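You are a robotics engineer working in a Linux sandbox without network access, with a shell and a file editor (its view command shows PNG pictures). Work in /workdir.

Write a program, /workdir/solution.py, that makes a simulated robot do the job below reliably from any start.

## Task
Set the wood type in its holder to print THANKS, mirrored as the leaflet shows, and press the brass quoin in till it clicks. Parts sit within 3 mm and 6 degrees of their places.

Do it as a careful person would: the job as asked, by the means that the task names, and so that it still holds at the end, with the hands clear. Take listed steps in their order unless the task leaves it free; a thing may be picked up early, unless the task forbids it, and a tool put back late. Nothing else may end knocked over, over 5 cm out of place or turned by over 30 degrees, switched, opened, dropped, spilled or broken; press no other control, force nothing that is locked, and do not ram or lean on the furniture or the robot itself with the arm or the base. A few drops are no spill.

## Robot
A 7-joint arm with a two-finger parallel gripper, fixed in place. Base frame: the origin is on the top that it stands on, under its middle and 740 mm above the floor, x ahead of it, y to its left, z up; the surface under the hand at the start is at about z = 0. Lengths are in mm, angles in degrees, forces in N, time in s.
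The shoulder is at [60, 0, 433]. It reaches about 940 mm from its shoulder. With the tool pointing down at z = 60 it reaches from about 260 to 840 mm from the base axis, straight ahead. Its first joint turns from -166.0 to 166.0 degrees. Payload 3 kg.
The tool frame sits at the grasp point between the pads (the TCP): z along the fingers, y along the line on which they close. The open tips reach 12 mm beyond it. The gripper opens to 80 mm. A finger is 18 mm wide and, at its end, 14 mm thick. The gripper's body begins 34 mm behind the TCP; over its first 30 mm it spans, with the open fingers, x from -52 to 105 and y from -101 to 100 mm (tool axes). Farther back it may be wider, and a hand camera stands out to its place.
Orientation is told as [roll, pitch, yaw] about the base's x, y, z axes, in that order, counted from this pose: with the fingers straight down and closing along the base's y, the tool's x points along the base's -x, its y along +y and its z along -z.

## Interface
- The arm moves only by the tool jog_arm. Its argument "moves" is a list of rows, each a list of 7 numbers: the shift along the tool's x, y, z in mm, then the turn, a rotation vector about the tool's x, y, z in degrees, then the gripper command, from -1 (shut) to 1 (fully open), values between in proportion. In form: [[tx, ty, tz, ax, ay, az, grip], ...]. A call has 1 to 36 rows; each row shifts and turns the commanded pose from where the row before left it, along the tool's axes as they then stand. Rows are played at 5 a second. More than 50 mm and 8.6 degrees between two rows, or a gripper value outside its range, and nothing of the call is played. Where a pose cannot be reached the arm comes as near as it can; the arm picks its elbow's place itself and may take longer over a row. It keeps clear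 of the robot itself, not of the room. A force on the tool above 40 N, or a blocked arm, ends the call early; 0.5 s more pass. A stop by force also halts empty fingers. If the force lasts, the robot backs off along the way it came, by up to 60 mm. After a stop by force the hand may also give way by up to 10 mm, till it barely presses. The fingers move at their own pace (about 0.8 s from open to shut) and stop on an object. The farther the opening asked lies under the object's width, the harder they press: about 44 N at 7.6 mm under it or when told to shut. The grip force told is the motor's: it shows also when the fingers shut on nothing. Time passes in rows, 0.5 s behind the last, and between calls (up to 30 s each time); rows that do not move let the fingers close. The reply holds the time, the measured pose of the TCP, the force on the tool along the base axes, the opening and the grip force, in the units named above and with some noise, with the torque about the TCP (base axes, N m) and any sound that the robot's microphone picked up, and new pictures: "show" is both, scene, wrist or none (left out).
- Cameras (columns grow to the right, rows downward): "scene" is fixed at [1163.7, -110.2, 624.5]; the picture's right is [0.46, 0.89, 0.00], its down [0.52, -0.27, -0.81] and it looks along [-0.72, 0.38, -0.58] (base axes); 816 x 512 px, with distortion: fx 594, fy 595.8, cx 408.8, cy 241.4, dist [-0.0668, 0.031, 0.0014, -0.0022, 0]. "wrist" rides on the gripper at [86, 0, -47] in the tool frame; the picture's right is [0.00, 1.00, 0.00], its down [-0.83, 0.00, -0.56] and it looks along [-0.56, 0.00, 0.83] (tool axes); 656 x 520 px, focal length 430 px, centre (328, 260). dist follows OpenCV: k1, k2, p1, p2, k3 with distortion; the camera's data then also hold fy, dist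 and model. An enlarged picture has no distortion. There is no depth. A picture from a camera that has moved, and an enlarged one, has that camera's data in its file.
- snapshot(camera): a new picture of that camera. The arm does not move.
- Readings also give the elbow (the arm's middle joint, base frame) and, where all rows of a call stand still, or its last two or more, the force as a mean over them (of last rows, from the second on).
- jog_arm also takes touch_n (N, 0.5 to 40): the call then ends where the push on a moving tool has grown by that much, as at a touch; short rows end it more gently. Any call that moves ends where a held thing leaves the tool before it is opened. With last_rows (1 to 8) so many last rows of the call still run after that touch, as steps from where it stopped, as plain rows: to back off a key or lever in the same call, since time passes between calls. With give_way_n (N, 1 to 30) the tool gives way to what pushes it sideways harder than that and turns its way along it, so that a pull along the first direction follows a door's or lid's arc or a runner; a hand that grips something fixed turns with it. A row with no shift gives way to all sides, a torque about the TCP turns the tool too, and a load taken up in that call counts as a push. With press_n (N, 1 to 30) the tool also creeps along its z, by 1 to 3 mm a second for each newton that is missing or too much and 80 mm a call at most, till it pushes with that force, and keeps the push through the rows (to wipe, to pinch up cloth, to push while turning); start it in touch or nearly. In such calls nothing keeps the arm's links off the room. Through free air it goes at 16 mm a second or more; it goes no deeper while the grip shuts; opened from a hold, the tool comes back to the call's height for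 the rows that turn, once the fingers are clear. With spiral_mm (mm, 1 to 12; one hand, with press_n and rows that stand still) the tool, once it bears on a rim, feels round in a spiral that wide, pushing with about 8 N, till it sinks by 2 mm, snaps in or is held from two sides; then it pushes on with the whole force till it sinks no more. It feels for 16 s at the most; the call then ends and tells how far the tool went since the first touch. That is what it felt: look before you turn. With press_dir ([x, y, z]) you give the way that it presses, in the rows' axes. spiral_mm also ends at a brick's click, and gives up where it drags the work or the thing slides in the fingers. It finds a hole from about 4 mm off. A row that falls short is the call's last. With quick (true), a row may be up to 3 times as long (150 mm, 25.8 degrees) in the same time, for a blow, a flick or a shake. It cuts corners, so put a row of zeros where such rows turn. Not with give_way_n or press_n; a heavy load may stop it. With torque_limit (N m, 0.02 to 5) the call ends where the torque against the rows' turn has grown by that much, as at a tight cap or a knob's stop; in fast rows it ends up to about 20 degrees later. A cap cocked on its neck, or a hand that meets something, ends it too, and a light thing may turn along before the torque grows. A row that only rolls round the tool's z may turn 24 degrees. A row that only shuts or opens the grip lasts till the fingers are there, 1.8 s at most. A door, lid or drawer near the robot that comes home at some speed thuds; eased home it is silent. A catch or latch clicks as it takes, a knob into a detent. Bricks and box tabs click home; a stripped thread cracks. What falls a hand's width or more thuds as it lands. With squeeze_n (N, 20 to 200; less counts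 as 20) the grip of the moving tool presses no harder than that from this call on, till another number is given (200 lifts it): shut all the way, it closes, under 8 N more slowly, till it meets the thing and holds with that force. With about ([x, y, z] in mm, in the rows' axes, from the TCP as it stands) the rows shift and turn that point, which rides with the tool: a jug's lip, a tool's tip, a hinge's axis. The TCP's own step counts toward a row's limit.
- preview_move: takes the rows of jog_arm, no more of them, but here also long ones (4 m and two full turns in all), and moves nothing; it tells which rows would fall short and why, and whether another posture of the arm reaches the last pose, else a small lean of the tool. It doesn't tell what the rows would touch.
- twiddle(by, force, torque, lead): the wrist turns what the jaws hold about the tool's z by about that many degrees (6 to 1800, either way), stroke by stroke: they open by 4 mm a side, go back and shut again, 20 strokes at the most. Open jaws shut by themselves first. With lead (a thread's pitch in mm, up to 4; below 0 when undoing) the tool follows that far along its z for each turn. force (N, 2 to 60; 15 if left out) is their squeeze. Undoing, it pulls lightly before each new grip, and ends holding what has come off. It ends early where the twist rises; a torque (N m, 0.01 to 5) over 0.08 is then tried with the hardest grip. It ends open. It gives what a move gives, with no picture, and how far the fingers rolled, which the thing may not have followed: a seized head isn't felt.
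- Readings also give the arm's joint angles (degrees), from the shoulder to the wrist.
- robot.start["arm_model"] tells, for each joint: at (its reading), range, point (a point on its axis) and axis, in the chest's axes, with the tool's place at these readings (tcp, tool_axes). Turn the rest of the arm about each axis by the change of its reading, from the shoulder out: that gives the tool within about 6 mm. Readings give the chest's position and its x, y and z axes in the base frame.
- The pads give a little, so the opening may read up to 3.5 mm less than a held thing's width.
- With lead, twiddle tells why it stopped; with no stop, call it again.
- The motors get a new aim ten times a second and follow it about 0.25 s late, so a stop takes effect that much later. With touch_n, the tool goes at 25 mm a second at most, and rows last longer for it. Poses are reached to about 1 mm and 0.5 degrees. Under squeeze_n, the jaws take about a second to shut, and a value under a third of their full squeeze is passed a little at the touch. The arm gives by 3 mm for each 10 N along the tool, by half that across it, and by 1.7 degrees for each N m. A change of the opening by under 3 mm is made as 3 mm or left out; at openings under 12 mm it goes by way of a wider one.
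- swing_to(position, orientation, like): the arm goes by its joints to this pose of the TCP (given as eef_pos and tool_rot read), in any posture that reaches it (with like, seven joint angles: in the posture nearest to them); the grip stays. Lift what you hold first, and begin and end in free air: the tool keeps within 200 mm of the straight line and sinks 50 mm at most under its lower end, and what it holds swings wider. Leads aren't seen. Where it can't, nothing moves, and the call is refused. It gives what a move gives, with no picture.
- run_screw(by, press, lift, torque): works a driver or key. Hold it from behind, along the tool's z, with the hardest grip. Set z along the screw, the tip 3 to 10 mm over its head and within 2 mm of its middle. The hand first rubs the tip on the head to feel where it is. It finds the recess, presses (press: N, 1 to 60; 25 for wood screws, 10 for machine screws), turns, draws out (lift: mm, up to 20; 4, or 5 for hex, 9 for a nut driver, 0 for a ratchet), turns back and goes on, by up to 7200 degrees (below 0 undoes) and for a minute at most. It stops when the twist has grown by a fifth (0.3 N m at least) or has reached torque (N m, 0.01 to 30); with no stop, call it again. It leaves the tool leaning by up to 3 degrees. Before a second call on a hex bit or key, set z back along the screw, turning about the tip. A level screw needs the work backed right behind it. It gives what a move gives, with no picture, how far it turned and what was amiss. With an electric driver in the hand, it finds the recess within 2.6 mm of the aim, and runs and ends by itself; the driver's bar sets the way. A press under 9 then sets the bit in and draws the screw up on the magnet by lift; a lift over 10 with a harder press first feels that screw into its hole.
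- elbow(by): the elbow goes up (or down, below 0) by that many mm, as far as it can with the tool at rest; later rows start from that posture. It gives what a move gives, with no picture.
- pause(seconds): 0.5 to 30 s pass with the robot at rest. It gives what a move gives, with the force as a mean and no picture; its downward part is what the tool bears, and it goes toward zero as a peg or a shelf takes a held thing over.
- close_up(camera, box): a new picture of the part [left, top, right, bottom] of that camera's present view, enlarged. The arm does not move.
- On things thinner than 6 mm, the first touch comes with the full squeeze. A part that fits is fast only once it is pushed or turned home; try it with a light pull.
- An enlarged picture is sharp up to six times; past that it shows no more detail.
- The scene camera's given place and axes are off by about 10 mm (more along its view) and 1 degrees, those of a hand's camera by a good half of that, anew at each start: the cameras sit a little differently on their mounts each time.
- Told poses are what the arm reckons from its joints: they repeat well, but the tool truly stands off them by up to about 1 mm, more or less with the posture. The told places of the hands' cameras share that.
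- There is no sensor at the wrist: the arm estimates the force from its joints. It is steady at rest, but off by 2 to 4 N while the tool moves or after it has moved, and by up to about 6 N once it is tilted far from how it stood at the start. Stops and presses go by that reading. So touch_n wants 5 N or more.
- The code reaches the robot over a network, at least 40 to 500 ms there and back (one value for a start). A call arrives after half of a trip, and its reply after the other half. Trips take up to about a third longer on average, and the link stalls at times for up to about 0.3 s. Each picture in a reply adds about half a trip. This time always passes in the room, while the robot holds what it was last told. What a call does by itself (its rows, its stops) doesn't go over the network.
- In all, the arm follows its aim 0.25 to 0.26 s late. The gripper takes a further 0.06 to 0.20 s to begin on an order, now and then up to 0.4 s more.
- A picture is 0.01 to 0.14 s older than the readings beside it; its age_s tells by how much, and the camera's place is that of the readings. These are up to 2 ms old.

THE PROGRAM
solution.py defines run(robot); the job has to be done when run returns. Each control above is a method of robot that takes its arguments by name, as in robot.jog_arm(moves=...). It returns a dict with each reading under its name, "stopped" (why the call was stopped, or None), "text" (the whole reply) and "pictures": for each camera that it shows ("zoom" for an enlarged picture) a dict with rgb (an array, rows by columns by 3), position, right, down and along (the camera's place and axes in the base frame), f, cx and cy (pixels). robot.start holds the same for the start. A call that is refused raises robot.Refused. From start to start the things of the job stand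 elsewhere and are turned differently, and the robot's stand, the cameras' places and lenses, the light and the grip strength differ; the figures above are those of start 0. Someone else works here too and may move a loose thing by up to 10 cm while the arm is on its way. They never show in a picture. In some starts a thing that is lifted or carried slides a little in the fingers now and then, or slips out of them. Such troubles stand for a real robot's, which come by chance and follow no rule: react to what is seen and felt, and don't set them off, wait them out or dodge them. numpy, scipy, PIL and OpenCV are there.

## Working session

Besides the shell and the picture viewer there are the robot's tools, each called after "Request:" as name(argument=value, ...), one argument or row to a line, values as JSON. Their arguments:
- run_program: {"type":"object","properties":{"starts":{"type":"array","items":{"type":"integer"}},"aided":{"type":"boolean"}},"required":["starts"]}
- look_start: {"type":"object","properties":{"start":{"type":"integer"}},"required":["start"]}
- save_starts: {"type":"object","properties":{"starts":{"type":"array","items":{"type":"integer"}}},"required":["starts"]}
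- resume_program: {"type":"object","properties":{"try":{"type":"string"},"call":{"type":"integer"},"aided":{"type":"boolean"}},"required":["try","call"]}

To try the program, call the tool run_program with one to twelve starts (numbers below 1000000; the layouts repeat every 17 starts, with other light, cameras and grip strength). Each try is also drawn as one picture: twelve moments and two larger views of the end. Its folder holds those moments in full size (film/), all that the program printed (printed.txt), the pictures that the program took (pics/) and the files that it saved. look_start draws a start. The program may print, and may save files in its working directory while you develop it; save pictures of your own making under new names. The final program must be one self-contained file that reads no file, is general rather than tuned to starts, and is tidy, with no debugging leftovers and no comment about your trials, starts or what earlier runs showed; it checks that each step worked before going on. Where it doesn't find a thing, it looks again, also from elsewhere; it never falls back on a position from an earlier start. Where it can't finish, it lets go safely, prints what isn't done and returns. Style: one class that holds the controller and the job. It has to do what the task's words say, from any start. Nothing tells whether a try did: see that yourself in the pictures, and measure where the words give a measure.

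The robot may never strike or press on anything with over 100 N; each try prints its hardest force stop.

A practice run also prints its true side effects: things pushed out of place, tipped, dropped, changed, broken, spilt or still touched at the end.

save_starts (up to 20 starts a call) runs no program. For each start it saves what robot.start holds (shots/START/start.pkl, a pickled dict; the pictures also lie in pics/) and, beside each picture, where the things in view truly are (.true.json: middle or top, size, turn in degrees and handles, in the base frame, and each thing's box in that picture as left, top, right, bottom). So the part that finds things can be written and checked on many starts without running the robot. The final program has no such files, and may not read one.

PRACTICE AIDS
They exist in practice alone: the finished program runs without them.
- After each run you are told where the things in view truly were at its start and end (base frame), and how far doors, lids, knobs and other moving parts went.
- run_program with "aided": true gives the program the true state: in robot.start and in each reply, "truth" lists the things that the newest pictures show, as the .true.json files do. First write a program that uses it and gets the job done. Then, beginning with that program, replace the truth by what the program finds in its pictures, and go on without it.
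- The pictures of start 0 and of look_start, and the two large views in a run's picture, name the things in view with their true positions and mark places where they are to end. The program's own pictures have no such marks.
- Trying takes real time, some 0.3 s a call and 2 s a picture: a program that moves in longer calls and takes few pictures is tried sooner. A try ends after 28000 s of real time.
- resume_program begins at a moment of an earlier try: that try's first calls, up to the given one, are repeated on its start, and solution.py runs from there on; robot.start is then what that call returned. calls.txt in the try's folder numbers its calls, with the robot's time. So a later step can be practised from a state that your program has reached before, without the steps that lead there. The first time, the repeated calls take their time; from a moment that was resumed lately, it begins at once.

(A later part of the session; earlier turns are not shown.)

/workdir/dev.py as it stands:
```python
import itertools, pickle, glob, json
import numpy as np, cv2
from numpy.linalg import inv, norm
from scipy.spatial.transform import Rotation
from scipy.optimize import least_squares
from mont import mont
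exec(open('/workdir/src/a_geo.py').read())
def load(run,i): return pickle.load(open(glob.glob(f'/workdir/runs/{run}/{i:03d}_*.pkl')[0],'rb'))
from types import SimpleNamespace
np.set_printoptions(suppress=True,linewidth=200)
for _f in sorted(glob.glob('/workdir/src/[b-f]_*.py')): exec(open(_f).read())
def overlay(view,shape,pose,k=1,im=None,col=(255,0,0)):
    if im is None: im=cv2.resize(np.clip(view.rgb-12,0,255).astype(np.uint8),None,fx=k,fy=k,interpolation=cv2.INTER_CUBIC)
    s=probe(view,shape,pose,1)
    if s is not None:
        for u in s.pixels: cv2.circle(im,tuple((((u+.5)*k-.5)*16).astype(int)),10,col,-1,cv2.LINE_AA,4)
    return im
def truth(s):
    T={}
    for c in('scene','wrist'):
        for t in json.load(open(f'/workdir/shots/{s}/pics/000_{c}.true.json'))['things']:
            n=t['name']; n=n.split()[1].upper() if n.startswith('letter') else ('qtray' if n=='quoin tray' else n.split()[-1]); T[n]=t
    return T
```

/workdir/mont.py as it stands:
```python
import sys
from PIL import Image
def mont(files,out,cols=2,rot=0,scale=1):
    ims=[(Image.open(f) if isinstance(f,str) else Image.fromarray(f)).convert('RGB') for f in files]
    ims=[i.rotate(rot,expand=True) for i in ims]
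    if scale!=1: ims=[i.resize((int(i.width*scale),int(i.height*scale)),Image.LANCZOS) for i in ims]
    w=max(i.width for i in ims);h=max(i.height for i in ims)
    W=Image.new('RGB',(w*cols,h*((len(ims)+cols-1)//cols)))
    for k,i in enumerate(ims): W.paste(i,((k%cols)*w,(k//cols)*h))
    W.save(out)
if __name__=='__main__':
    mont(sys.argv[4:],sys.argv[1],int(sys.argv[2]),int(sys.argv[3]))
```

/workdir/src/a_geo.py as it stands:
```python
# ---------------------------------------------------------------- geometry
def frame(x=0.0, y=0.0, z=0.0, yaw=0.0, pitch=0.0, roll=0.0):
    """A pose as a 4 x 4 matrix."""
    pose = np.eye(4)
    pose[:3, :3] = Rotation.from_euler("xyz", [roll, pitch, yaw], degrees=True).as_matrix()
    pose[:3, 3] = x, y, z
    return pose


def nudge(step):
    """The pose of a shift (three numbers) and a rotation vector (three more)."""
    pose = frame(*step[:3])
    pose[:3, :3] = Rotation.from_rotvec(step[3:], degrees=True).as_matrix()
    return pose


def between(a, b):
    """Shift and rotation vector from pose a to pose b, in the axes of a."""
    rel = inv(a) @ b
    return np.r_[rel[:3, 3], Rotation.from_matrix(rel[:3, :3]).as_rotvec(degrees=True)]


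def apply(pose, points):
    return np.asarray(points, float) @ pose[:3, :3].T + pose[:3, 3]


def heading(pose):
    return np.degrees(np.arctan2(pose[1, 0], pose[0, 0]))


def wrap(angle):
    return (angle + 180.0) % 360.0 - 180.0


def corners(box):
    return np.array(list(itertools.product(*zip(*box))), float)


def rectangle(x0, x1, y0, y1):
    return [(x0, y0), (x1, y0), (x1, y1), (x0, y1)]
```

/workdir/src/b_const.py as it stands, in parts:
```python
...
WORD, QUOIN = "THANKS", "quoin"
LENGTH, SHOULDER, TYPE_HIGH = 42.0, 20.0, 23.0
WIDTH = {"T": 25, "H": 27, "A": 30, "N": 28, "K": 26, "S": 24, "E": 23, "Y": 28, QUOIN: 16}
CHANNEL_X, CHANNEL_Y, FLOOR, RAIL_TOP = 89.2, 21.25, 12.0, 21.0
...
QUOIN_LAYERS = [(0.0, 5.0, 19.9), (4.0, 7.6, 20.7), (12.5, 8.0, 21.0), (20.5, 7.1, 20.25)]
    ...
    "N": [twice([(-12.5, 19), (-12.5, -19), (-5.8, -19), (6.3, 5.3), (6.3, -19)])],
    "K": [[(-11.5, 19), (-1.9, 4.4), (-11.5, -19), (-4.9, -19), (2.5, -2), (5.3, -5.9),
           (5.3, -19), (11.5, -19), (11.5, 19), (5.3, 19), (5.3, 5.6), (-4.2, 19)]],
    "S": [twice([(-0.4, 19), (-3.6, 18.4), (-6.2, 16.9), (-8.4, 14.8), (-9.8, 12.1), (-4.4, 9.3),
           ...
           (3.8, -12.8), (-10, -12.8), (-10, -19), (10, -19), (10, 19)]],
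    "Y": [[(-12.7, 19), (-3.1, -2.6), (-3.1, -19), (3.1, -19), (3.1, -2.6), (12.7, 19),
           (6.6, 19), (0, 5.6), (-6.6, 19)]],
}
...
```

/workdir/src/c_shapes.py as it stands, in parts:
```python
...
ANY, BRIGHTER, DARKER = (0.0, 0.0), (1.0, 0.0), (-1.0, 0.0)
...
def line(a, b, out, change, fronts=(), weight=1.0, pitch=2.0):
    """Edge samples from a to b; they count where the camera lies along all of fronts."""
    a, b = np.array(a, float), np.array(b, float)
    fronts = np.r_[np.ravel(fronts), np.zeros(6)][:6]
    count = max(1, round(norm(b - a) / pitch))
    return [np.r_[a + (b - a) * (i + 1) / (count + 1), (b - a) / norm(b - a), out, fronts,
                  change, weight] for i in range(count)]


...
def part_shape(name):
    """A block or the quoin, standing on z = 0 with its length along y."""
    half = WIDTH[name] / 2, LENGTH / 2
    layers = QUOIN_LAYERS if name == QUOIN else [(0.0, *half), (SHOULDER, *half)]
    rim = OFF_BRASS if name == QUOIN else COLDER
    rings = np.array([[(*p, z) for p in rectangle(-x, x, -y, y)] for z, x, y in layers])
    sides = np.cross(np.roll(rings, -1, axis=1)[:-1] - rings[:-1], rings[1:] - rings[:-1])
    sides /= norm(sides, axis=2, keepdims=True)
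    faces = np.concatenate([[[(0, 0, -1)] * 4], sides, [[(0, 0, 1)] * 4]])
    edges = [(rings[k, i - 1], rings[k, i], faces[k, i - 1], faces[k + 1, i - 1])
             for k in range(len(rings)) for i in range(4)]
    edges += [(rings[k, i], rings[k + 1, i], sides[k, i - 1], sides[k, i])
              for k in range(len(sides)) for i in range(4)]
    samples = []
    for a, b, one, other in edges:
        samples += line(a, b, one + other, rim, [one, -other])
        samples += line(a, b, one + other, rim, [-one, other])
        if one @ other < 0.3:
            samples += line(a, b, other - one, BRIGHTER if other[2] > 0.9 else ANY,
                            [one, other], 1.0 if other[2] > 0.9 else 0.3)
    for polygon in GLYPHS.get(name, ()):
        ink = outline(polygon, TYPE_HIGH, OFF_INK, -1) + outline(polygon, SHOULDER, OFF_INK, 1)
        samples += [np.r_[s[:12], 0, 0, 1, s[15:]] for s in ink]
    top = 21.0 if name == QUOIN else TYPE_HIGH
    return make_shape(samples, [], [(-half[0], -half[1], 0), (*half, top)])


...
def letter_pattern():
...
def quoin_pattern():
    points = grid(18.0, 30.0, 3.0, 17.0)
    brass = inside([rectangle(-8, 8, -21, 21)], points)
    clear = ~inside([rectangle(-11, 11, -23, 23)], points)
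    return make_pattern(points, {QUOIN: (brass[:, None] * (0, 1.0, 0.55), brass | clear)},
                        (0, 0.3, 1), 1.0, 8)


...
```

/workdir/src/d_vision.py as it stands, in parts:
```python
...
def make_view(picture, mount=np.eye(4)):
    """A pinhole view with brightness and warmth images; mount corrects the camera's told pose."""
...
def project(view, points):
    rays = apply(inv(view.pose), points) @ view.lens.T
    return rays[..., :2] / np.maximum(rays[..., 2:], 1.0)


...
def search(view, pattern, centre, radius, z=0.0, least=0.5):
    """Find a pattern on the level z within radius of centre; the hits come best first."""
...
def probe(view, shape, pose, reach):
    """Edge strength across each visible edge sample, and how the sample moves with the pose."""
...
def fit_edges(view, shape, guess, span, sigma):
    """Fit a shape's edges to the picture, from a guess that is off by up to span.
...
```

View /workdir/start0/pics/000_scene.png

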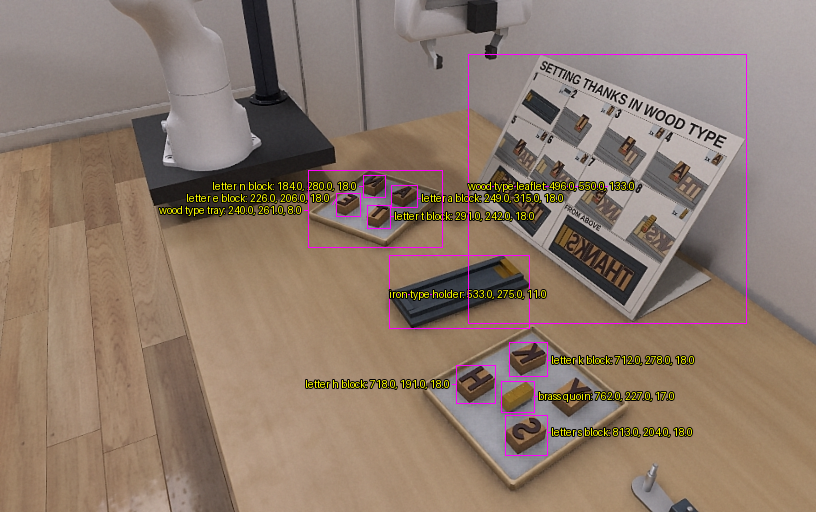

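```bash
cd /workdir; ls runs/005_start5 runs/005_start5/* | head -120; python3 - <<'E'
from dev import *
for s in range(17):
    T=truth(s)
    def f(n):
        if n not in T: return n+'?'
        c=T[n]['centre']; return f"{n}({c[0]:.0f},{c[1]:.0f},{T[n]['yaw']:.0f})"
    print(s,' '.join(f(n) for n in ['holder','leaflet','T','H','A','N','K','S','quoin','E','Y','tray','qtray']), [k for k in T if k not in ['holder','leaflet','T','H','A','N','K','S','quoin','E','Y','tray','qtray']])
d=pickle.load(open('shots/0/start.pkl','rb'))
print({k:v for k,v in d.items() if k not in('pictures','text')}); print(d['text'][:1500])
E
```

```text
runs/005_start5/001_survey.pkl
runs/005_start5/002_scene.pkl
runs/005_start5/003_holder.pkl
runs/005_start5/004_holder.pkl
runs/005_start5/005_holder.pkl
runs/005_start5/006_holder.pkl
runs/005_start5/007_h.pkl
runs/005_start5/008_hz.pkl
runs/005_start5/009_h.pkl
runs/005_start5/010_ho.pkl
runs/005_start5/011_k.pkl
runs/005_start5/012_kz.pkl
runs/005_start5/013_k.pkl
runs/005_start5/014_ko.pkl
runs/005_start5/015_s.pkl
runs/005_start5/016_sz.pkl
runs/005_start5/017_s.pkl
runs/005_start5/018_so.pkl
runs/005_start5/019_q.pkl
runs/005_start5/020_qz.pkl
runs/005_start5/021_q.pkl
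runs/005_start5/022_qo.pkl
runs/005_start5/023_y.pkl
runs/005_start5/024_yz.pkl
runs/005_start5/025_y.pkl
runs/005_start5/026_yo.pkl
runs/005_start5/027_qs.pkl
runs/005_start5/028_qsz.pkl
runs/005_start5/029_qs.pkl
runs/005_start5/030_qsz.pkl
runs/005_start5/031_fing.pkl
runs/005_start5/032_fingz.pkl
runs/005_start5/033_fing.pkl
runs/005_start5/034_fingz.pkl
runs/005_start5/035_fing.pkl
runs/005_start5/036_fingz.pkl
runs/005_start5/037_fing.pkl
runs/005_start5/038_fingz.pkl
runs/005_start5/calls.txt
runs/005_start5/film.png
runs/005_start5/printed.txt
runs/005_start5/solution.py

runs/005_start5:
001_survey.pkl
002_scene.pkl
003_holder.pkl
004_holder.pkl
005_holder.pkl
006_holder.pkl
007_h.pkl
008_hz.pkl
009_h.pkl
010_ho.pkl
011_k.pkl
012_kz.pkl
013_k.pkl
014_ko.pkl
015_s.pkl
016_sz.pkl
017_s.pkl
018_so.pkl
019_q.pkl
020_qz.pkl
021_q.pkl
022_qo.pkl
023_y.pkl
024_yz.pkl
025_y.pkl
026_yo.pkl
027_qs.pkl
028_qsz.pkl
029_qs.pkl
030_qsz.pkl
031_fing.pkl
032_fingz.pkl
033_fing.pkl
034_fingz.pkl
035_fing.pkl
036_fingz.pkl
037_fing.pkl
038_fingz.pkl
calls.txt
film
film.png
pics
printed.txt
solution.py

runs/005_start5/film:
00_0s.png
01_5s.png
02_17s.png
03_26s.png
04_32s.png
05_39s.png
06_51s.png
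07_57s.png
08_64s.png
09_72s.png
10_82s.png
11_83s.png

runs/005_start5/pics:
000_scene.json
000_scene.png
000_wrist.json
000_wrist.png
004_wrist.json
004_wrist.png
005_scene.json
005_scene.png
008_wrist.json
008_wrist.png
012_wrist.json
012_wrist.png
016_wrist.json
016_wrist.png
019_wrist.json
019_wrist.png
0 holder(533,275,-90) leaflet(496,550,5) T(291,242,36) H(718,191,10) A(249,315,25) N(184,280,35) K(712,278,3) S(813,204,5) quoin(762,227,8) E(226,206,28) Y? tray(240,261,31) qtray? []
1 holder(509,-169,-102) leaflet? T(331,-75,-13) H(623,-407,-31) A(360,5,-24) N(290,31,-14) K(676,-337,-38) S(703,-459,-36) quoin(680,-408,-33) E(262,-49,-21) Y? tray? qtray? []
2 holder(501,-200,28) leaflet? T(387,-71,-17) H(606,-322,-46) A(420,7,-28) N(352,38,-18) K(674,-268,-53) S(670,-393,-51) quoin(660,-338,-48) E(319,-41,-25) Y(730,-328,-45) tray(371,-18,-22) qtray(669,-330,-48) []
3 holder(455,310,-79) leaflet(418,545,0) T(220,182,-5) H(671,240,25) A(237,265,-16) N(165,281,-6) K(642,322,18) S(759,277,20) quoin(703,286,23) E(148,197,-13) Y? tray(194,230,-10) qtray? []
4 holder(467,336,-173) leaflet(454,543,-1) T(251,275,26) H(694,235,8) A(223,355,15) N(153,331,25) K(690,322,1) S(789,245,3) quoin(738,270,6) E(181,251,18) Y? tray(204,303,21) qtray? []
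5 holder(539,244,51) leaflet? T(691,377,-123) H(377,138,-123) A(757,323,-134) N(805,379,-124) K(445,83,-130) S(322,60,-128) quoin(374,81,-125) E? Y? tray? qtray? []
6 holder(512,268,-69) leaflet(479,540,1) T(336,257,27) H(685,201,11) A(307,336,16) N(237,312,26) K(677,288,4) S(779,216,6) quoin(727,238,9) E(266,232,19) Y(757,302,12) tray(289,284,22) qtray(725,250,9) []
7 holder(597,-159,-150) leaflet(742,49,-43) T(338,-75,-32) H(668,-368,-43) A(391,-8,-43) N(333,39,-33) K(734,-311,-50) S(736,-436,-48) quoin(723,-381,-45) E(281,-28,-40) Y? tray(337,-20,-37) qtray? []
8 holder(494,231,-87) leaflet? T(214,276,-2) H(651,271,0) A(227,360,-13) N(154,372,-3) K(660,357,-7) S(747,267,-5) quoin(700,299,-2) E? Y? tray? qtray? []
9 holder(503,341,-66) leaflet? T(604,532,-127) H(354,248,-141) A(666,474,-138) N(718,526,-128) K(402,174,-148) S(278,190,-146) quoin(334,195,-143) E? Y(337,124,-140) tray? qtray(342,185,-143) []
10 holder(522,288,150) leaflet(494,512,0) T(307,240,37) H(748,212,7) A(263,313,26) N(199,276,36) K(747,299,0) S(844,220,2) quoin(794,246,5) E(242,203,29) Y(829,307,8) tray(255,258,32) qtray(793,258,5) []
11 holder(478,299,-95) leaflet? T(278,183,-28) H(690,244,1) A(325,254,-39) N(265,296,-29) K(698,331,-6) S(786,242,-4) quoin(739,273,-1) E(217,226,-36) Y? tray(272,238,-33) qtray(739,285,-1) []
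12 holder(429,-155,-116) leaflet? T(261,-51,-44) H(551,-338,-47) A(327,3,-55) N(281,61,-45) K(621,-286,-54) S(614,-411,-52) quoin(605,-355,-49) E? Y(676,-347,-46) tray? qtray(615,-347,-49) []
13 holder(547,-204,-176) leaflet(733,-6,-46) T(281,-103,-48) H(668,-351,-57) A(349,-53,-59) N(307,7,-49) K(746,-312,-64) S(717,-434,-62) quoin(718,-377,-59) E(238,-43,-56) Y? tray(294,-50,-53) qtray(729,-371,-59) []
14 holder(515,220,-9) leaflet(709,33,-137) T(656,422,-104) H(331,109,-124) A(736,393,-115) N(762,462,-105) K(397,53,-131) S(274,32,-129) quoin(327,53,-126) E? Y(350,-14,-123) tray? qtray(336,46,-126) []
15 holder(540,-176,-126) leaflet(708,43,-53) T(344,-73,-13) H(628,-339,-36) A(372,7,-24) N(302,33,-14) K(686,-274,-43) S(703,-398,-41) quoin(684,-345,-38) E(274,-47,-21) Y? tray(325,-22,-18) qtray? []
16 holder(564,268,-87) leaflet? T(275,221,-17) H(696,280,-8) A(309,299,-28) N(241,330,-18) K(717,364,-15) S(790,263,-13) quoin(748,301,-10) E(208,252,-25) Y? tray(260,274,-22) qtray? []
{'stopped': None, 'time_s': 0.0, 'eef_pos': [438.7, 325.5, 348.3], 'tool_rot': [0.0, 0.0, 0.0], 'wrist_force': [0.0, 0.0, 0.0], 'wrist_torque': [0.0, 0.0, 0.0], 'grip_width': 80.0, 'grip_force': 0.0, 'joint angles': [39.2, -2.1, 1.5, 134.2, 0.1, 47.9, 40.7], 'elbow': [114.0, 46.8, 752.1], 'chest position': [0.1, 0.1, 433.1], 'chest axes': [[1.0, -0.0004, 0.0], [0.0004, 1.0, 0.0], [0.0, 0.0, 1.0]], 'arm_model': {'at': [39.21, -2.07, 1.48, 134.19, 0.07, 47.88, 40.65], 'range': [[-164.0, 164.0], [-99.0, 99.0], [-164.0, 164.0], [6.0, 174.0], [-164.0, 164.0], [-33.0, 179.0], [-209.0, 119.0]], 'point': [[60.0, 0.0, 0.0], [60.0, 0.0, 0.0], [51.2, -7.2, 315.8], [113.7, 46.5, 318.8], [371.7, 268.2, 122.4], [371.7, 268.2, 122.4], [438.5, 325.5, 15.4]], 'axis': [[0.0, 0.0, 1.0], [-0.6322, 0.7748, 0.0],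 [-0.0279, -0.0228, 0.9994], [-0.6519, 0.7583, -0.0009], [0.5628, 0.483, -0.6708], [-0.6513, 0.7588, 0.0], [0.0, 0.0, -1.0]], 'slides': [False, False, False, False, False, False, False], 'tcp': [438.5, 325.5, -84.6], 'tool_axes': [[-1.0, 0.0002, 0.0], [0.0002, 1.0, 0.0], [0.0, 0.0, -1.0]]}}
time_s: 0.0
eef_pos: [438.7, 325.5, 348.3]
tool_rot: [0.0, 0.0, 0.0]
wrist_force: [0.0, 0.0, 0.0]
wrist_torque: [0.0, 0.0, 0.0]
grip_width: 80.0
grip_force: 0.0
joint angles: [39.2, -2.1, 1.5, 134.2, 0.1, 47.9, 40.7]
elbow: [114.0, 46.8, 752.1]
chest position: [0.1, 0.1, 433.1]
chest axes: [[1.0, -0.0004, 0.0], [0.0004, 1.0, 0.0], [0.0, 0.0, 1.0]]
```

```bash
cd /workdir; cat > t_part.py <<'E'
from dev import *
import time
M=pickle.load(open('M.pkl','rb'))
LP,QP=letter_pattern(),quoin_pattern()
ims=[]
for run,ids,P in [('005_start5',[7,9,11,13,15,17,19,21,23,25,27,29],dict(h=[377,138],k=[445,83],s=[322,60],q=[374,81],y=[392,8])),('005_start2',[7,9,11,13,15,17,19,21],dict(t=[387,-71],a=[420,7],n=[352,38],e=[319,-41]))]:
  for i in ids:
    n=glob.glob(f'runs/{run}/{i:03d}_*')[0].split('_')[-1][0]
    v=make_view(load(run,i),M[run]); v.free[385:,:200]=0; v.free[385:,450:]=0
    t=time.time(); h=search(v,QP if n=='q' else LP,P[n],20,6,.3)[0]
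    S=part_shape(h.name); f=fit_edges(v,S,h.pose,(3,3,0,0,0,4),(3,3,1,.5,.5,4))
    g=fit_edges(v,S,f.pose,(0,)*6,(5,5,8,6,6,4))
    print(i,h.name,round(h.score,2),h.pose[:2,3].round(1),round(heading(h.pose),1),'|',f.pose[:3,3].round(2),round(heading(f.pose),2),round(f.support,2),f.count,between(f.pose,g.pose).round(1),round(time.time()-t,2))
    im=overlay(v,S,f.pose,3); c=(project(v,apply(f.pose,[0,0,12]))*3).astype(int); ims.append(im[c[1]-200:c[1]+200,c[0]-200:c[0]+200])
mont(ims[:12],'/tmp/a.png',4)
E
python3 t_part.py
```

```text
7 H 0.88 [377. 138.] 56.0 | [377.02 138.13   6.3 ] 56.25 0.98 164 [-0.2  0.1  0.   0.3  0.5  0. ] 0.12
9 H 0.9 [377. 138.] 56.0 | [377.89 137.22   4.81] 56.35 0.87 229 [-0.1 -0.5 -0.5 -1.2 -0.2  0.2] 0.13
11 K 0.87 [445.  83.] -130.0 | [444.26  82.74   6.29] -130.64 0.75 155 [ 0.4 -0.1  1.4 -0.8 -1.5 -0. ] 0.12
13 K 0.88 [445.  83.] -130.0 | [444.77  83.18   6.54] -130.88 0.74 219 [-0.3 -1.6  1.8 -1.5 -0.2 -0.2] 0.12
15 S 0.88 [322.  60.] -128.0 | [321.63  59.93   6.56] -128.58 0.89 142 [-0.1  0.4  0.5  1.1  0.1  0.1] 0.13
17 S 0.87 [322.  60.] -128.0 | [321.77  59.77   6.27] -128.69 0.77 205 [-0.  -0.   0.  -0.1  0.3 -0. ] 0.12
19 quoin 0.95 [373.  82.] 54.0 | [373.45  81.5    6.47] 53.87 0.65 112 [ 0.2 -0.1  0.2 -0.3 -0.7 -0. ] 0.07
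21 quoin 0.97 [374.  81.] -128.0 | [374.33  81.22   5.87] -125.8 0.95 108 [-0.4 -1.6  1.9 -1.5  0.1 -0.3] 0.07
23 Y 0.87 [398.  15.] -122.0 | [397.88  15.37   6.2 ] -122.69 0.63 133 [-1.5  1.4  1.9  4.1  4.2 -0.4] 0.11
25 Y 0.9 [398.  15.] -124.0 | [397.87  15.81   6.84] -122.71 0.68 198 [-0.7 -3.7  4.7 -3.3 -1.  -0.6] 0.11
27 quoin 0.88 [372.  83.] 56.0 | [374.68  81.36   5.65] 54.54 0.52 129 [ 0.1 -0.5 -0.6  0.2 -0.5  0. ] 0.07
29 quoin 0.77 [371.  77.] 72.0 | [373.63  81.69   6.21] 57.84 0.64 106 [-0.8  0.5  0.9  1.5 -0.3 -2.1] 0.07
7 T 0.92 [387. -70.] -18.0 | [386.66 -70.58   6.21] -16.94 1.0 126 [-0.2  1.2  1.4  3.6  0.5  0.1] 0.12
9 T 0.83 [386. -70.] -16.0 | [387.4  -71.47   4.68] -16.65 0.98 189 [ 0.4 -0.4 -0.7 -0.3 -0.3 -0.3] 0.12
11 A 0.93 [420.   8.] -28.0 | [419.89   7.86   7.02] -27.94 0.99 152 [-0.2 -0.1  0.3 -0.3  0.5 -0. ] 0.12
13 A 0.81 [420.   9.] -28.0 | [420.56   6.46   4.79] -27.8 0.95 218 [ 0.3 -0.2 -0.5 -0.2 -0.4 -0.1] 0.12
15 N 0.87 [352.  38.] 160.0 | [352.13  37.99   6.38] 161.99 0.92 172 [-0.2  0.2  0.5  0.7  0.5  0. ] 0.12
17 N 0.7 [352.  39.] 160.0 | [352.98  36.72   4.77] 162.26 0.91 237 [-0.3  0.3 -0.5  0.1  0.3 -0.2] 0.14
19 E 0.88 [318. -40.] -24.0 | [319.06 -40.41   6.13] -25.0 0.99 148 [ 0.1  0.3  0.2  0.7 -0.3  0. ] 0.14
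21 E 0.8 [318. -40.] -26.0 | [319.77 -41.57   5.28] -24.8 0.94 211 [ 0.4 -0.4 -0.6 -0.5 -0.3 -0.2] 0.13
```

View /tmp/a.png

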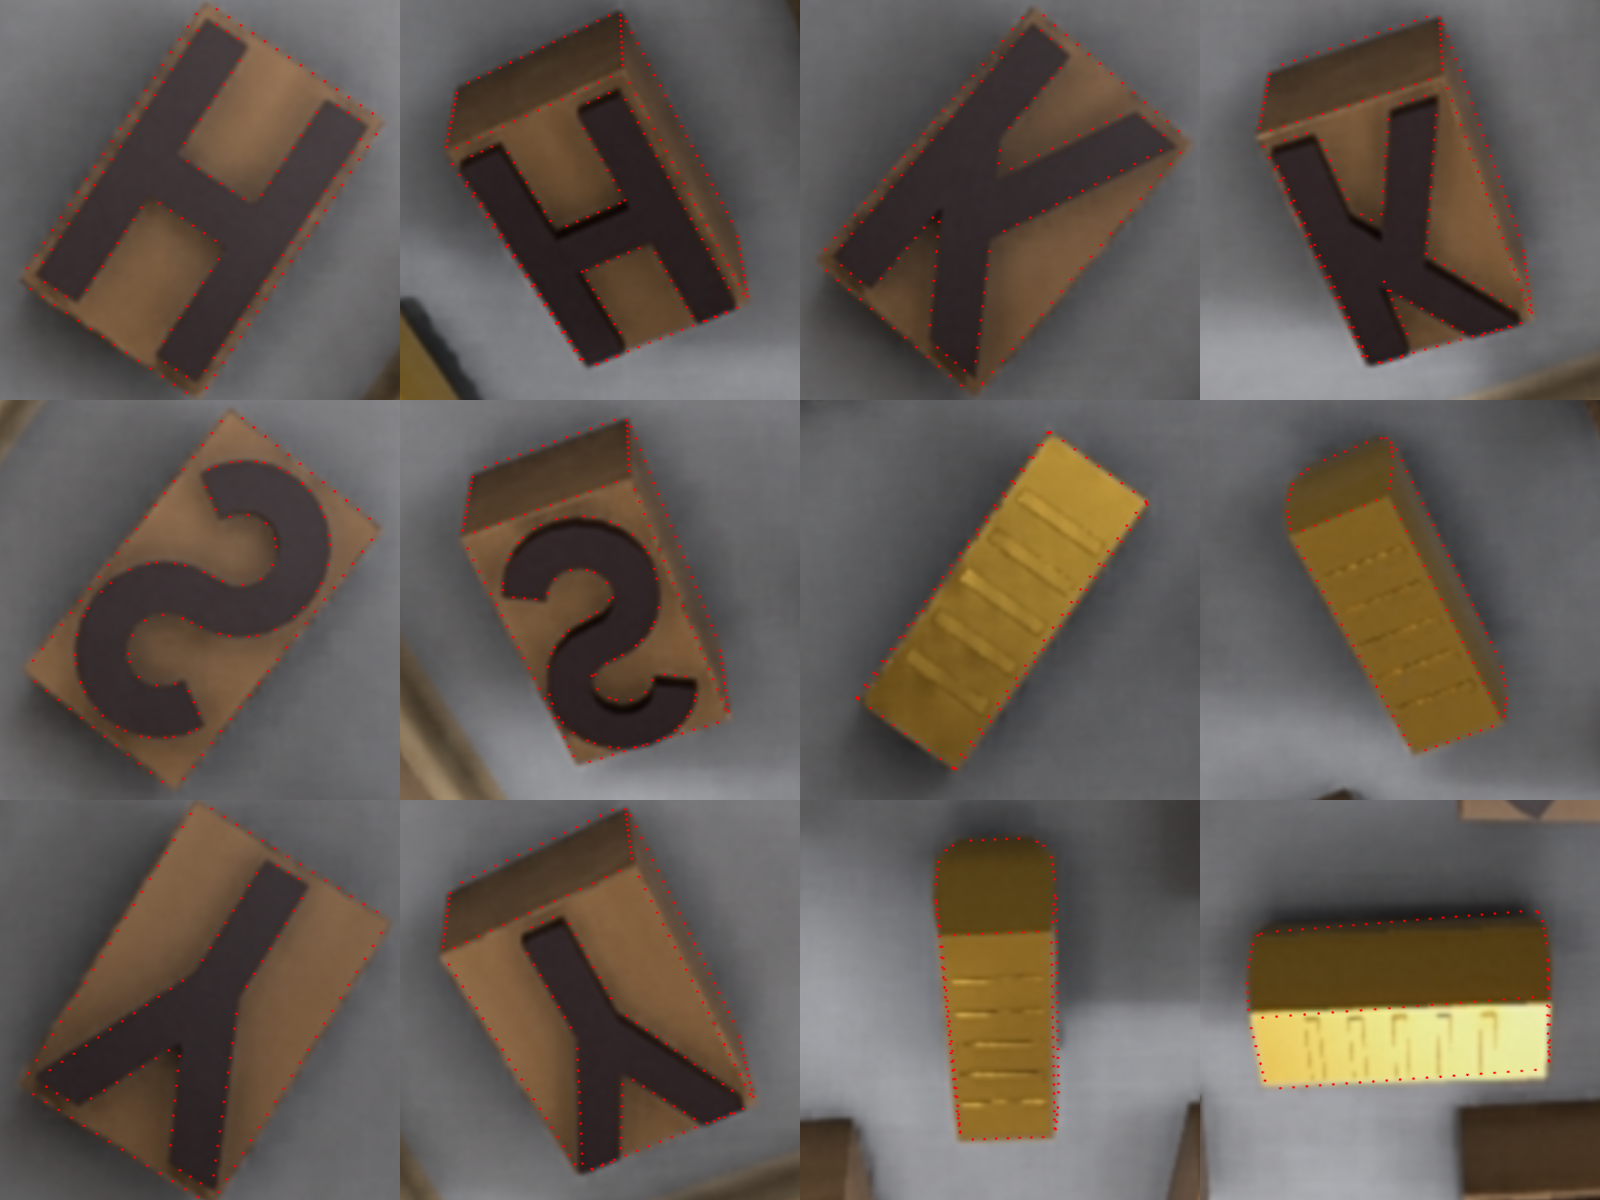

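```bash
cd /workdir; cat > t_part2.py <<'E'
from dev import *
M=pickle.load(open('M.pkl','rb'))
ims=[]
for run,i,n,P in [('005_start5',12,'K',(444.3,82.7,-130.6)),('005_start5',24,'Y',(397.9,15.4,-122.7)),('005_start2',10,'T',(386.7,-70.6,-17)),('005_start2',14,'A',(419.9,7.9,-28))]:
    v=make_view(load(run,i),M[run])
    S=part_shape(n); f=fit_edges(v,S,frame(P[0],P[1],6,P[2]),(1,1,0,0,0,1),(3,3,.05,.05,.05,4))
    print(f.pose[:3,3],f.support)
    if i in (12,24):
        t=np.arange(-300,301)/12; x,y=np.meshgrid(t,-t); px=project(v,apply(f.pose,np.dstack([x,y,0*x+23]))).astype(np.float32)
        im=np.clip((cv2.remap(v.rgb,px,None,cv2.INTER_LINEAR)-12)*1.5,0,255).astype(np.uint8)
        for k in range(-25,26,5):
            cv2.line(im,(300+12*k,0),(300+12*k,600),(0,255,255) if k==0 else (0,120,120),1); cv2.line(im,(0,300+12*k),(600,300+12*k),(0,255,255) if k==0 else (0,120,120),1)
        for p in GLYPHS[n]: cv2.polylines(im,[np.int32(np.array(p)*(12,-12)+300)],True,(255,0,0),1)
        ims.append(im)
    else:
        v.rgb=(v.rgb-12)*1.5+12
        im=overlay(v,S,f.pose,2); c=(project(v,apply(f.pose,[0,0,12]))*2).astype(int); ims.append(im[max(0,c[1]-350):c[1]+350,c[0]-380:c[0]+380])
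mont(ims,'/tmp/a.png',2)
E
python3 t_part2.py
```

```text
[444.25855375  82.75496129   6.00884326] 0.6689677115534846
[398.16741715  15.74799227   6.00554015] 0.47855368109281643
[386.8704671  -70.76698047   5.99796659] 0.6880796162186416
[420.13688121   7.26388798   5.9836023 ] 0.702666751472765
```

View /tmp/a.png

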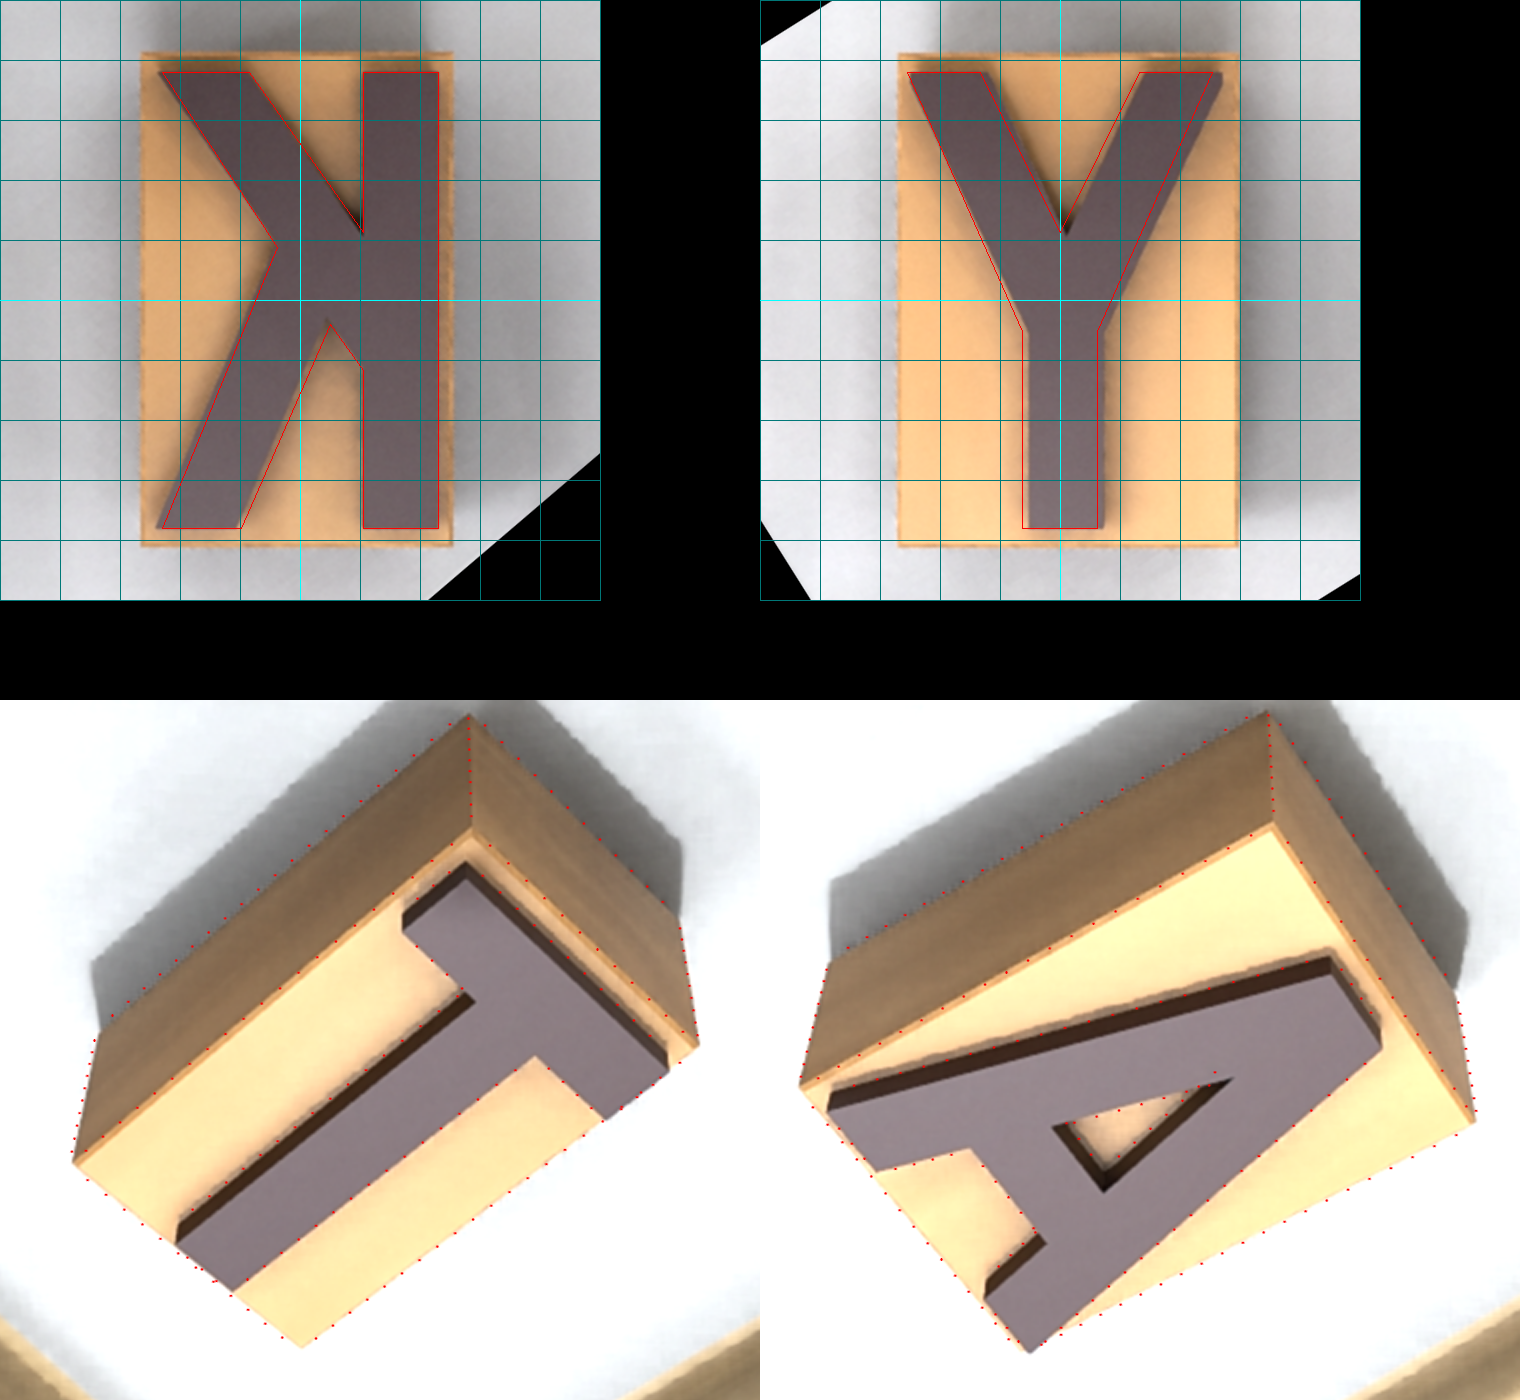

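```bash
cd /workdir; python3 - <<'E'
import re
p='src/b_const.py'; s=open(p).read()
s=s.replace('''"K": [[(-11.5, 19), (-1.9, 4.4), (-11.5, -19), (-4.9, -19), (2.5, -2), (5.3, -5.9),
           (5.3, -19), (11.5, -19), (11.5, 19), (5.3, 19), (5.3, 5.6), (-4.2, 19)]],''','''"K": [[(-11.7, 19), (-1.9, 4.5), (-11.7, -19), (-5, -19), (2.5, -1.6), (5.5, -5.7),
           (5.5, -19), (11.7, -19), (11.7, 19), (5.5, 19), (5.5, 5.2), (-4.1, 19)]],''')
s=s.replace('''"Y": [[(-12.7, 19), (-3.1, -2.6), (-3.1, -19), (3.1, -19), (3.1, -2.6), (12.7, 19),
           (6.6, 19), (0, 5.6), (-6.6, 19)]],''','''"Y": [[(-13.3, 19), (-3.1, -2.8), (-3.1, -19), (3.1, -19), (3.1, -2.8), (13.3, 19),
           (6.4, 19), (0, 5.3), (-6.4, 19)]],''')
s=s.replace('"K": 26, "S": 24, "E": 23, "Y": 28, QUOIN: 16}','"K": 26.4, "S": 24.2, "E": 23, "Y": 29.2, QUOIN: 16}')
s=s.replace("LENGTH, SHOULDER, TYPE_HIGH = 42.0, 20.0, 23.0","LENGTH, SHOULDER, TYPE_HIGH, BEVEL = 42.0, 20.0, 23.0, 0.6")
open(p,'w').write(s)
p='src/c_shapes.py'; s=open(p).read()
s=s.replace('''    half = WIDTH[name] / 2, LENGTH / 2
    layers = QUOIN_LAYERS if name == QUOIN else [(0.0, *half), (SHOULDER, *half)]
''','''    half = np.array([WIDTH[name], LENGTH]) / 2
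    layers = QUOIN_LAYERS if name == QUOIN else [
        (0.0, *(half - BEVEL)), (BEVEL, *half), (SHOULDER - BEVEL, *half),
        (SHOULDER, *(half - BEVEL))]
''')
s=s.replace('''        if one @ other < 0.3:
            samples += line(a, b, other - one, BRIGHTER if other[2] > 0.9 else ANY,
                            [one, other], 1.0 if other[2] > 0.9 else 0.3)
''','''        if one[2] < 0.5 < other[2]:
            samples += line(a, b, other - one, BRIGHTER, [one, other])
        elif one @ other < 0.3:
            samples += line(a, b, other - one, ANY, [one, other], 0.3)
''')
s=s.replace('''        samples += [np.r_[s[:12], 0, 0, 1, s[15:]] for s in ink]
''','''        samples += [np.r_[s[:12], 0, 0, 1, s[15:]] for s in ink]
''')
open(p,'w').write(s)
E
sed -i 's/count = max(1, round(norm(b - a) \/ pitch))/count = round(norm(b - a) \/ pitch)/' src/c_shapes.py
python3 t_part.py
cat > t_part3.py <<'E'
from dev import *
M=pickle.load(open('M.pkl','rb'))
LP=letter_pattern()
for run,i,P in [('005_start5',8,(377,138)),('005_start5',12,(444.3,82.7)),('005_start5',16,(322,60)),('005_start5',24,(397.9,15.4)),('005_start2',8,(386.7,-70.6)),('005_start2',12,(419.9,7.9)),('005_start2',16,(352,38)),('005_start2',20,(319,-41))]:
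    v=make_view(load(run,i),M[run]); h=search(v,LP,P,5,6,.3)[0]; n=h.name
    S=part_shape(n); f=fit_edges(v,S,h.pose,(2,2,0,0,0,3),(3,3,3,.05,.05,4))
    s=probe(v,S,f.pose,2); off=((f.pixels-project(v,apply(f.pose,f.points)))*f.across).sum(1)*145/v.lens[0,0]
    body=f.points[:,2]<19.9
    out=[]
    for ax in(0,1):
        for sg in(-1,1):
            m=body&(sg*f.points[:,ax]>(WIDTH[n]/2-.7 if ax==0 else 20.3)); out.append(np.median(off[m]) if m.any() else np.nan)
    print(n,f.pose[2,3].round(2),f.support.round(2),np.round(out,2),'glyph',off[~body].mean().round(2),off[~body].std().round(2))
E
python3 t_part3.py
```

```text
7 H 0.88 [377. 138.] 56.0 | [376.98 138.16   6.46] 56.25 0.96 164 [-0.2  0.2  0.1  0.6  0.5  0. ] 0.22
9 H 0.9 [377. 138.] 56.0 | [377.76 137.5    5.24] 56.28 0.94 226 [-0.  -0.2 -0.3 -0.2 -0.3  0.1] 0.23
11 K 0.87 [445.  83.] -130.0 | [444.41  82.93   6.65] -130.85 0.97 156 [ 0.4 -0.1  1.3 -0.9 -1.2  0.2] 0.2
13 K 0.88 [445.  83.] -130.0 | [445.23  82.45   5.73] -130.86 0.92 217 [ 0.   0.2 -0.3  0.2  0.3  0. ] 0.21
15 S 0.88 [322.  60.] -128.0 | [321.63  59.98   6.73] -128.63 0.92 142 [ 0.3  0.3  1.   0.5 -0.7  0.1] 0.21
17 S 0.87 [322.  60.] -128.0 | [322.09  59.35   5.94] -128.73 0.92 202 [-0.   0.1 -0.2  0.1  0.5  0.1] 0.22
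19 quoin 0.95 [373.  82.] 54.0 | [373.45  81.5    6.47] 53.87 0.65 112 [ 0.2 -0.1  0.2 -0.3 -0.7 -0. ] 0.12
21 quoin 0.97 [374.  81.] -128.0 | [374.33  81.22   5.87] -125.8 0.95 108 [-0.4 -1.6  1.9 -1.5  0.1 -0.3] 0.12
23 Y 0.88 [398.  15.] -122.0 | [397.8   15.37   6.34] -122.7 0.96 137 [ 0.  -0.3 -0.  -0.8 -0.1  0. ] 0.18
25 Y 0.89 [398.  15.] -122.0 | [398.44  14.76   5.81] -122.9 0.99 200 [ 0.   0.1 -0.2  0.2  0.1  0. ] 0.14
27 quoin 0.88 [372.  83.] 56.0 | [374.68  81.36   5.65] 54.54 0.52 129 [ 0.1 -0.5 -0.6  0.2 -0.5  0. ] 0.08
29 quoin 0.77 [371.  77.] 72.0 | [373.63  81.69   6.21] 57.84 0.64 106 [-0.8  0.5  0.9  1.5 -0.3 -2.1] 0.08
7 T 0.92 [387. -70.] -18.0 | [386.66 -70.62   6.41] -16.95 0.98 126 [-0.3  1.3  1.9  3.8  0.6  0.1] 0.14
9 T 0.83 [386. -70.] -16.0 | [387.16 -71.09   5.55] -16.61 0.98 186 [ 0.2 -0.3 -0.5 -0.3  0.  -0.1] 0.2
11 A 0.93 [420.   8.] -28.0 | [419.91   7.86   7.27] -27.94 0.98 152 [-0.2 -0.2  0.6 -0.6  0.4 -0. ] 0.13
13 A 0.81 [420.   9.] -28.0 | [420.25   6.76   5.6 ] -27.95 0.94 215 [ 0.   0.3  0.   0.8 -0.1  0.4] 0.13
15 N 0.87 [352.  38.] 160.0 | [352.11  37.91   6.31] 161.92 0.9 172 [-0.3  0.2  1.2  1.1  0.8  0.1] 0.16
17 N 0.7 [352.  39.] 160.0 | [352.73  37.06   5.5 ] 162.17 0.91 234 [-0.1 -0.  -0.2 -0.3  0.2  0.1] 0.16
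19 E 0.88 [318. -40.] -24.0 | [319.06 -40.44   6.21] -25.0 0.99 148 [ 0.4 -0.1  0.  -0.3 -1.  -0.1] 0.15
21 E 0.8 [318. -40.] -26.0 | [319.47 -41.22   5.98] -24.9 0.93 208 [ 0.1 -0.4 -0.4 -0.6  0.2 -0.3] 0.14
H 6.64 0.99 [0.02 0.01 0.03 0.02] glyph -0.0 0.04
K 7.05 0.94 [ 0.03  0.04 -0.   -0.02] glyph -0.03 0.06
S 6.88 0.7 [ 0.11  0.08 -0.01 -0.01] glyph -0.02 0.09
Y 6.2 0.9 [-0.04 -0.04  0.02  0.08] glyph -0.01 0.07
T 6.35 1.0 [ 0.05  0.01 -0.01  0.07] glyph 0.01 0.03
A 6.77 0.89 [-0.    0.    0.01 -0.04] glyph -0.0 0.08
N 6.19 0.93 [0.02 0.03 0.04 0.01] glyph -0.02 0.05
E 6.44 0.94 [0.09 0.01 0.   0.04] glyph 0.0 0.07
```

```bash
cd /workdir; sed -i 's/"S": 24.2,/"S": 24.4,/' src/b_const.py; python3 - <<'E'
from dev import *
d=pickle.load(open('shots/0/start.pkl','rb')); p=d['pictures']['scene']; v=make_view(p)
def bp(u,z):
    n=cv2.undistortPoints(np.float32([[u]]),v.lens,np.array(p['dist']))[0,0]; r=v.pose[:3,:3]@np.r_[n,1]; c=v.pose[:3,3]; return (c+r*(z-c[2])/r[2]).round()
for u in [(132,117),(150,192),(335,147),(283,92)]: print(bp(u,100))
print(bp((153,209),75),bp((335,163),75))
ims=[]
for s in (1,3,5,12,14,10):
    d=pickle.load(open(f'shots/{s}/start.pkl','rb')); print(d['chest position'],d['arm_model']['point'][0]); ims.append(d['pictures']['scene']['rgb'])
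mont(ims,'/tmp/a.png',2)
E
```

```text
[-179.  -91.  100.]
[ 176. -101.  100.]
[167. 248. 100.]
[-159.  246.  100.]
[ 192. -104.   75.] [184. 239.  75.]
[-0.0, -0.1, 433.1] [60.0, 0.0, 0.0]
[0.1, 0.1, 433.1] [60.0, 0.0, 0.0]
[-0.0, 0.0, 433.0] [60.0, 0.0, 0.0]
[-0.0, 0.1, 433.0] [60.0, 0.0, 0.0]
[-0.2, -0.0, 432.9] [60.0, 0.0, 0.0]
[0.1, 0.0, 433.1] [60.0, 0.0, 0.0]
```

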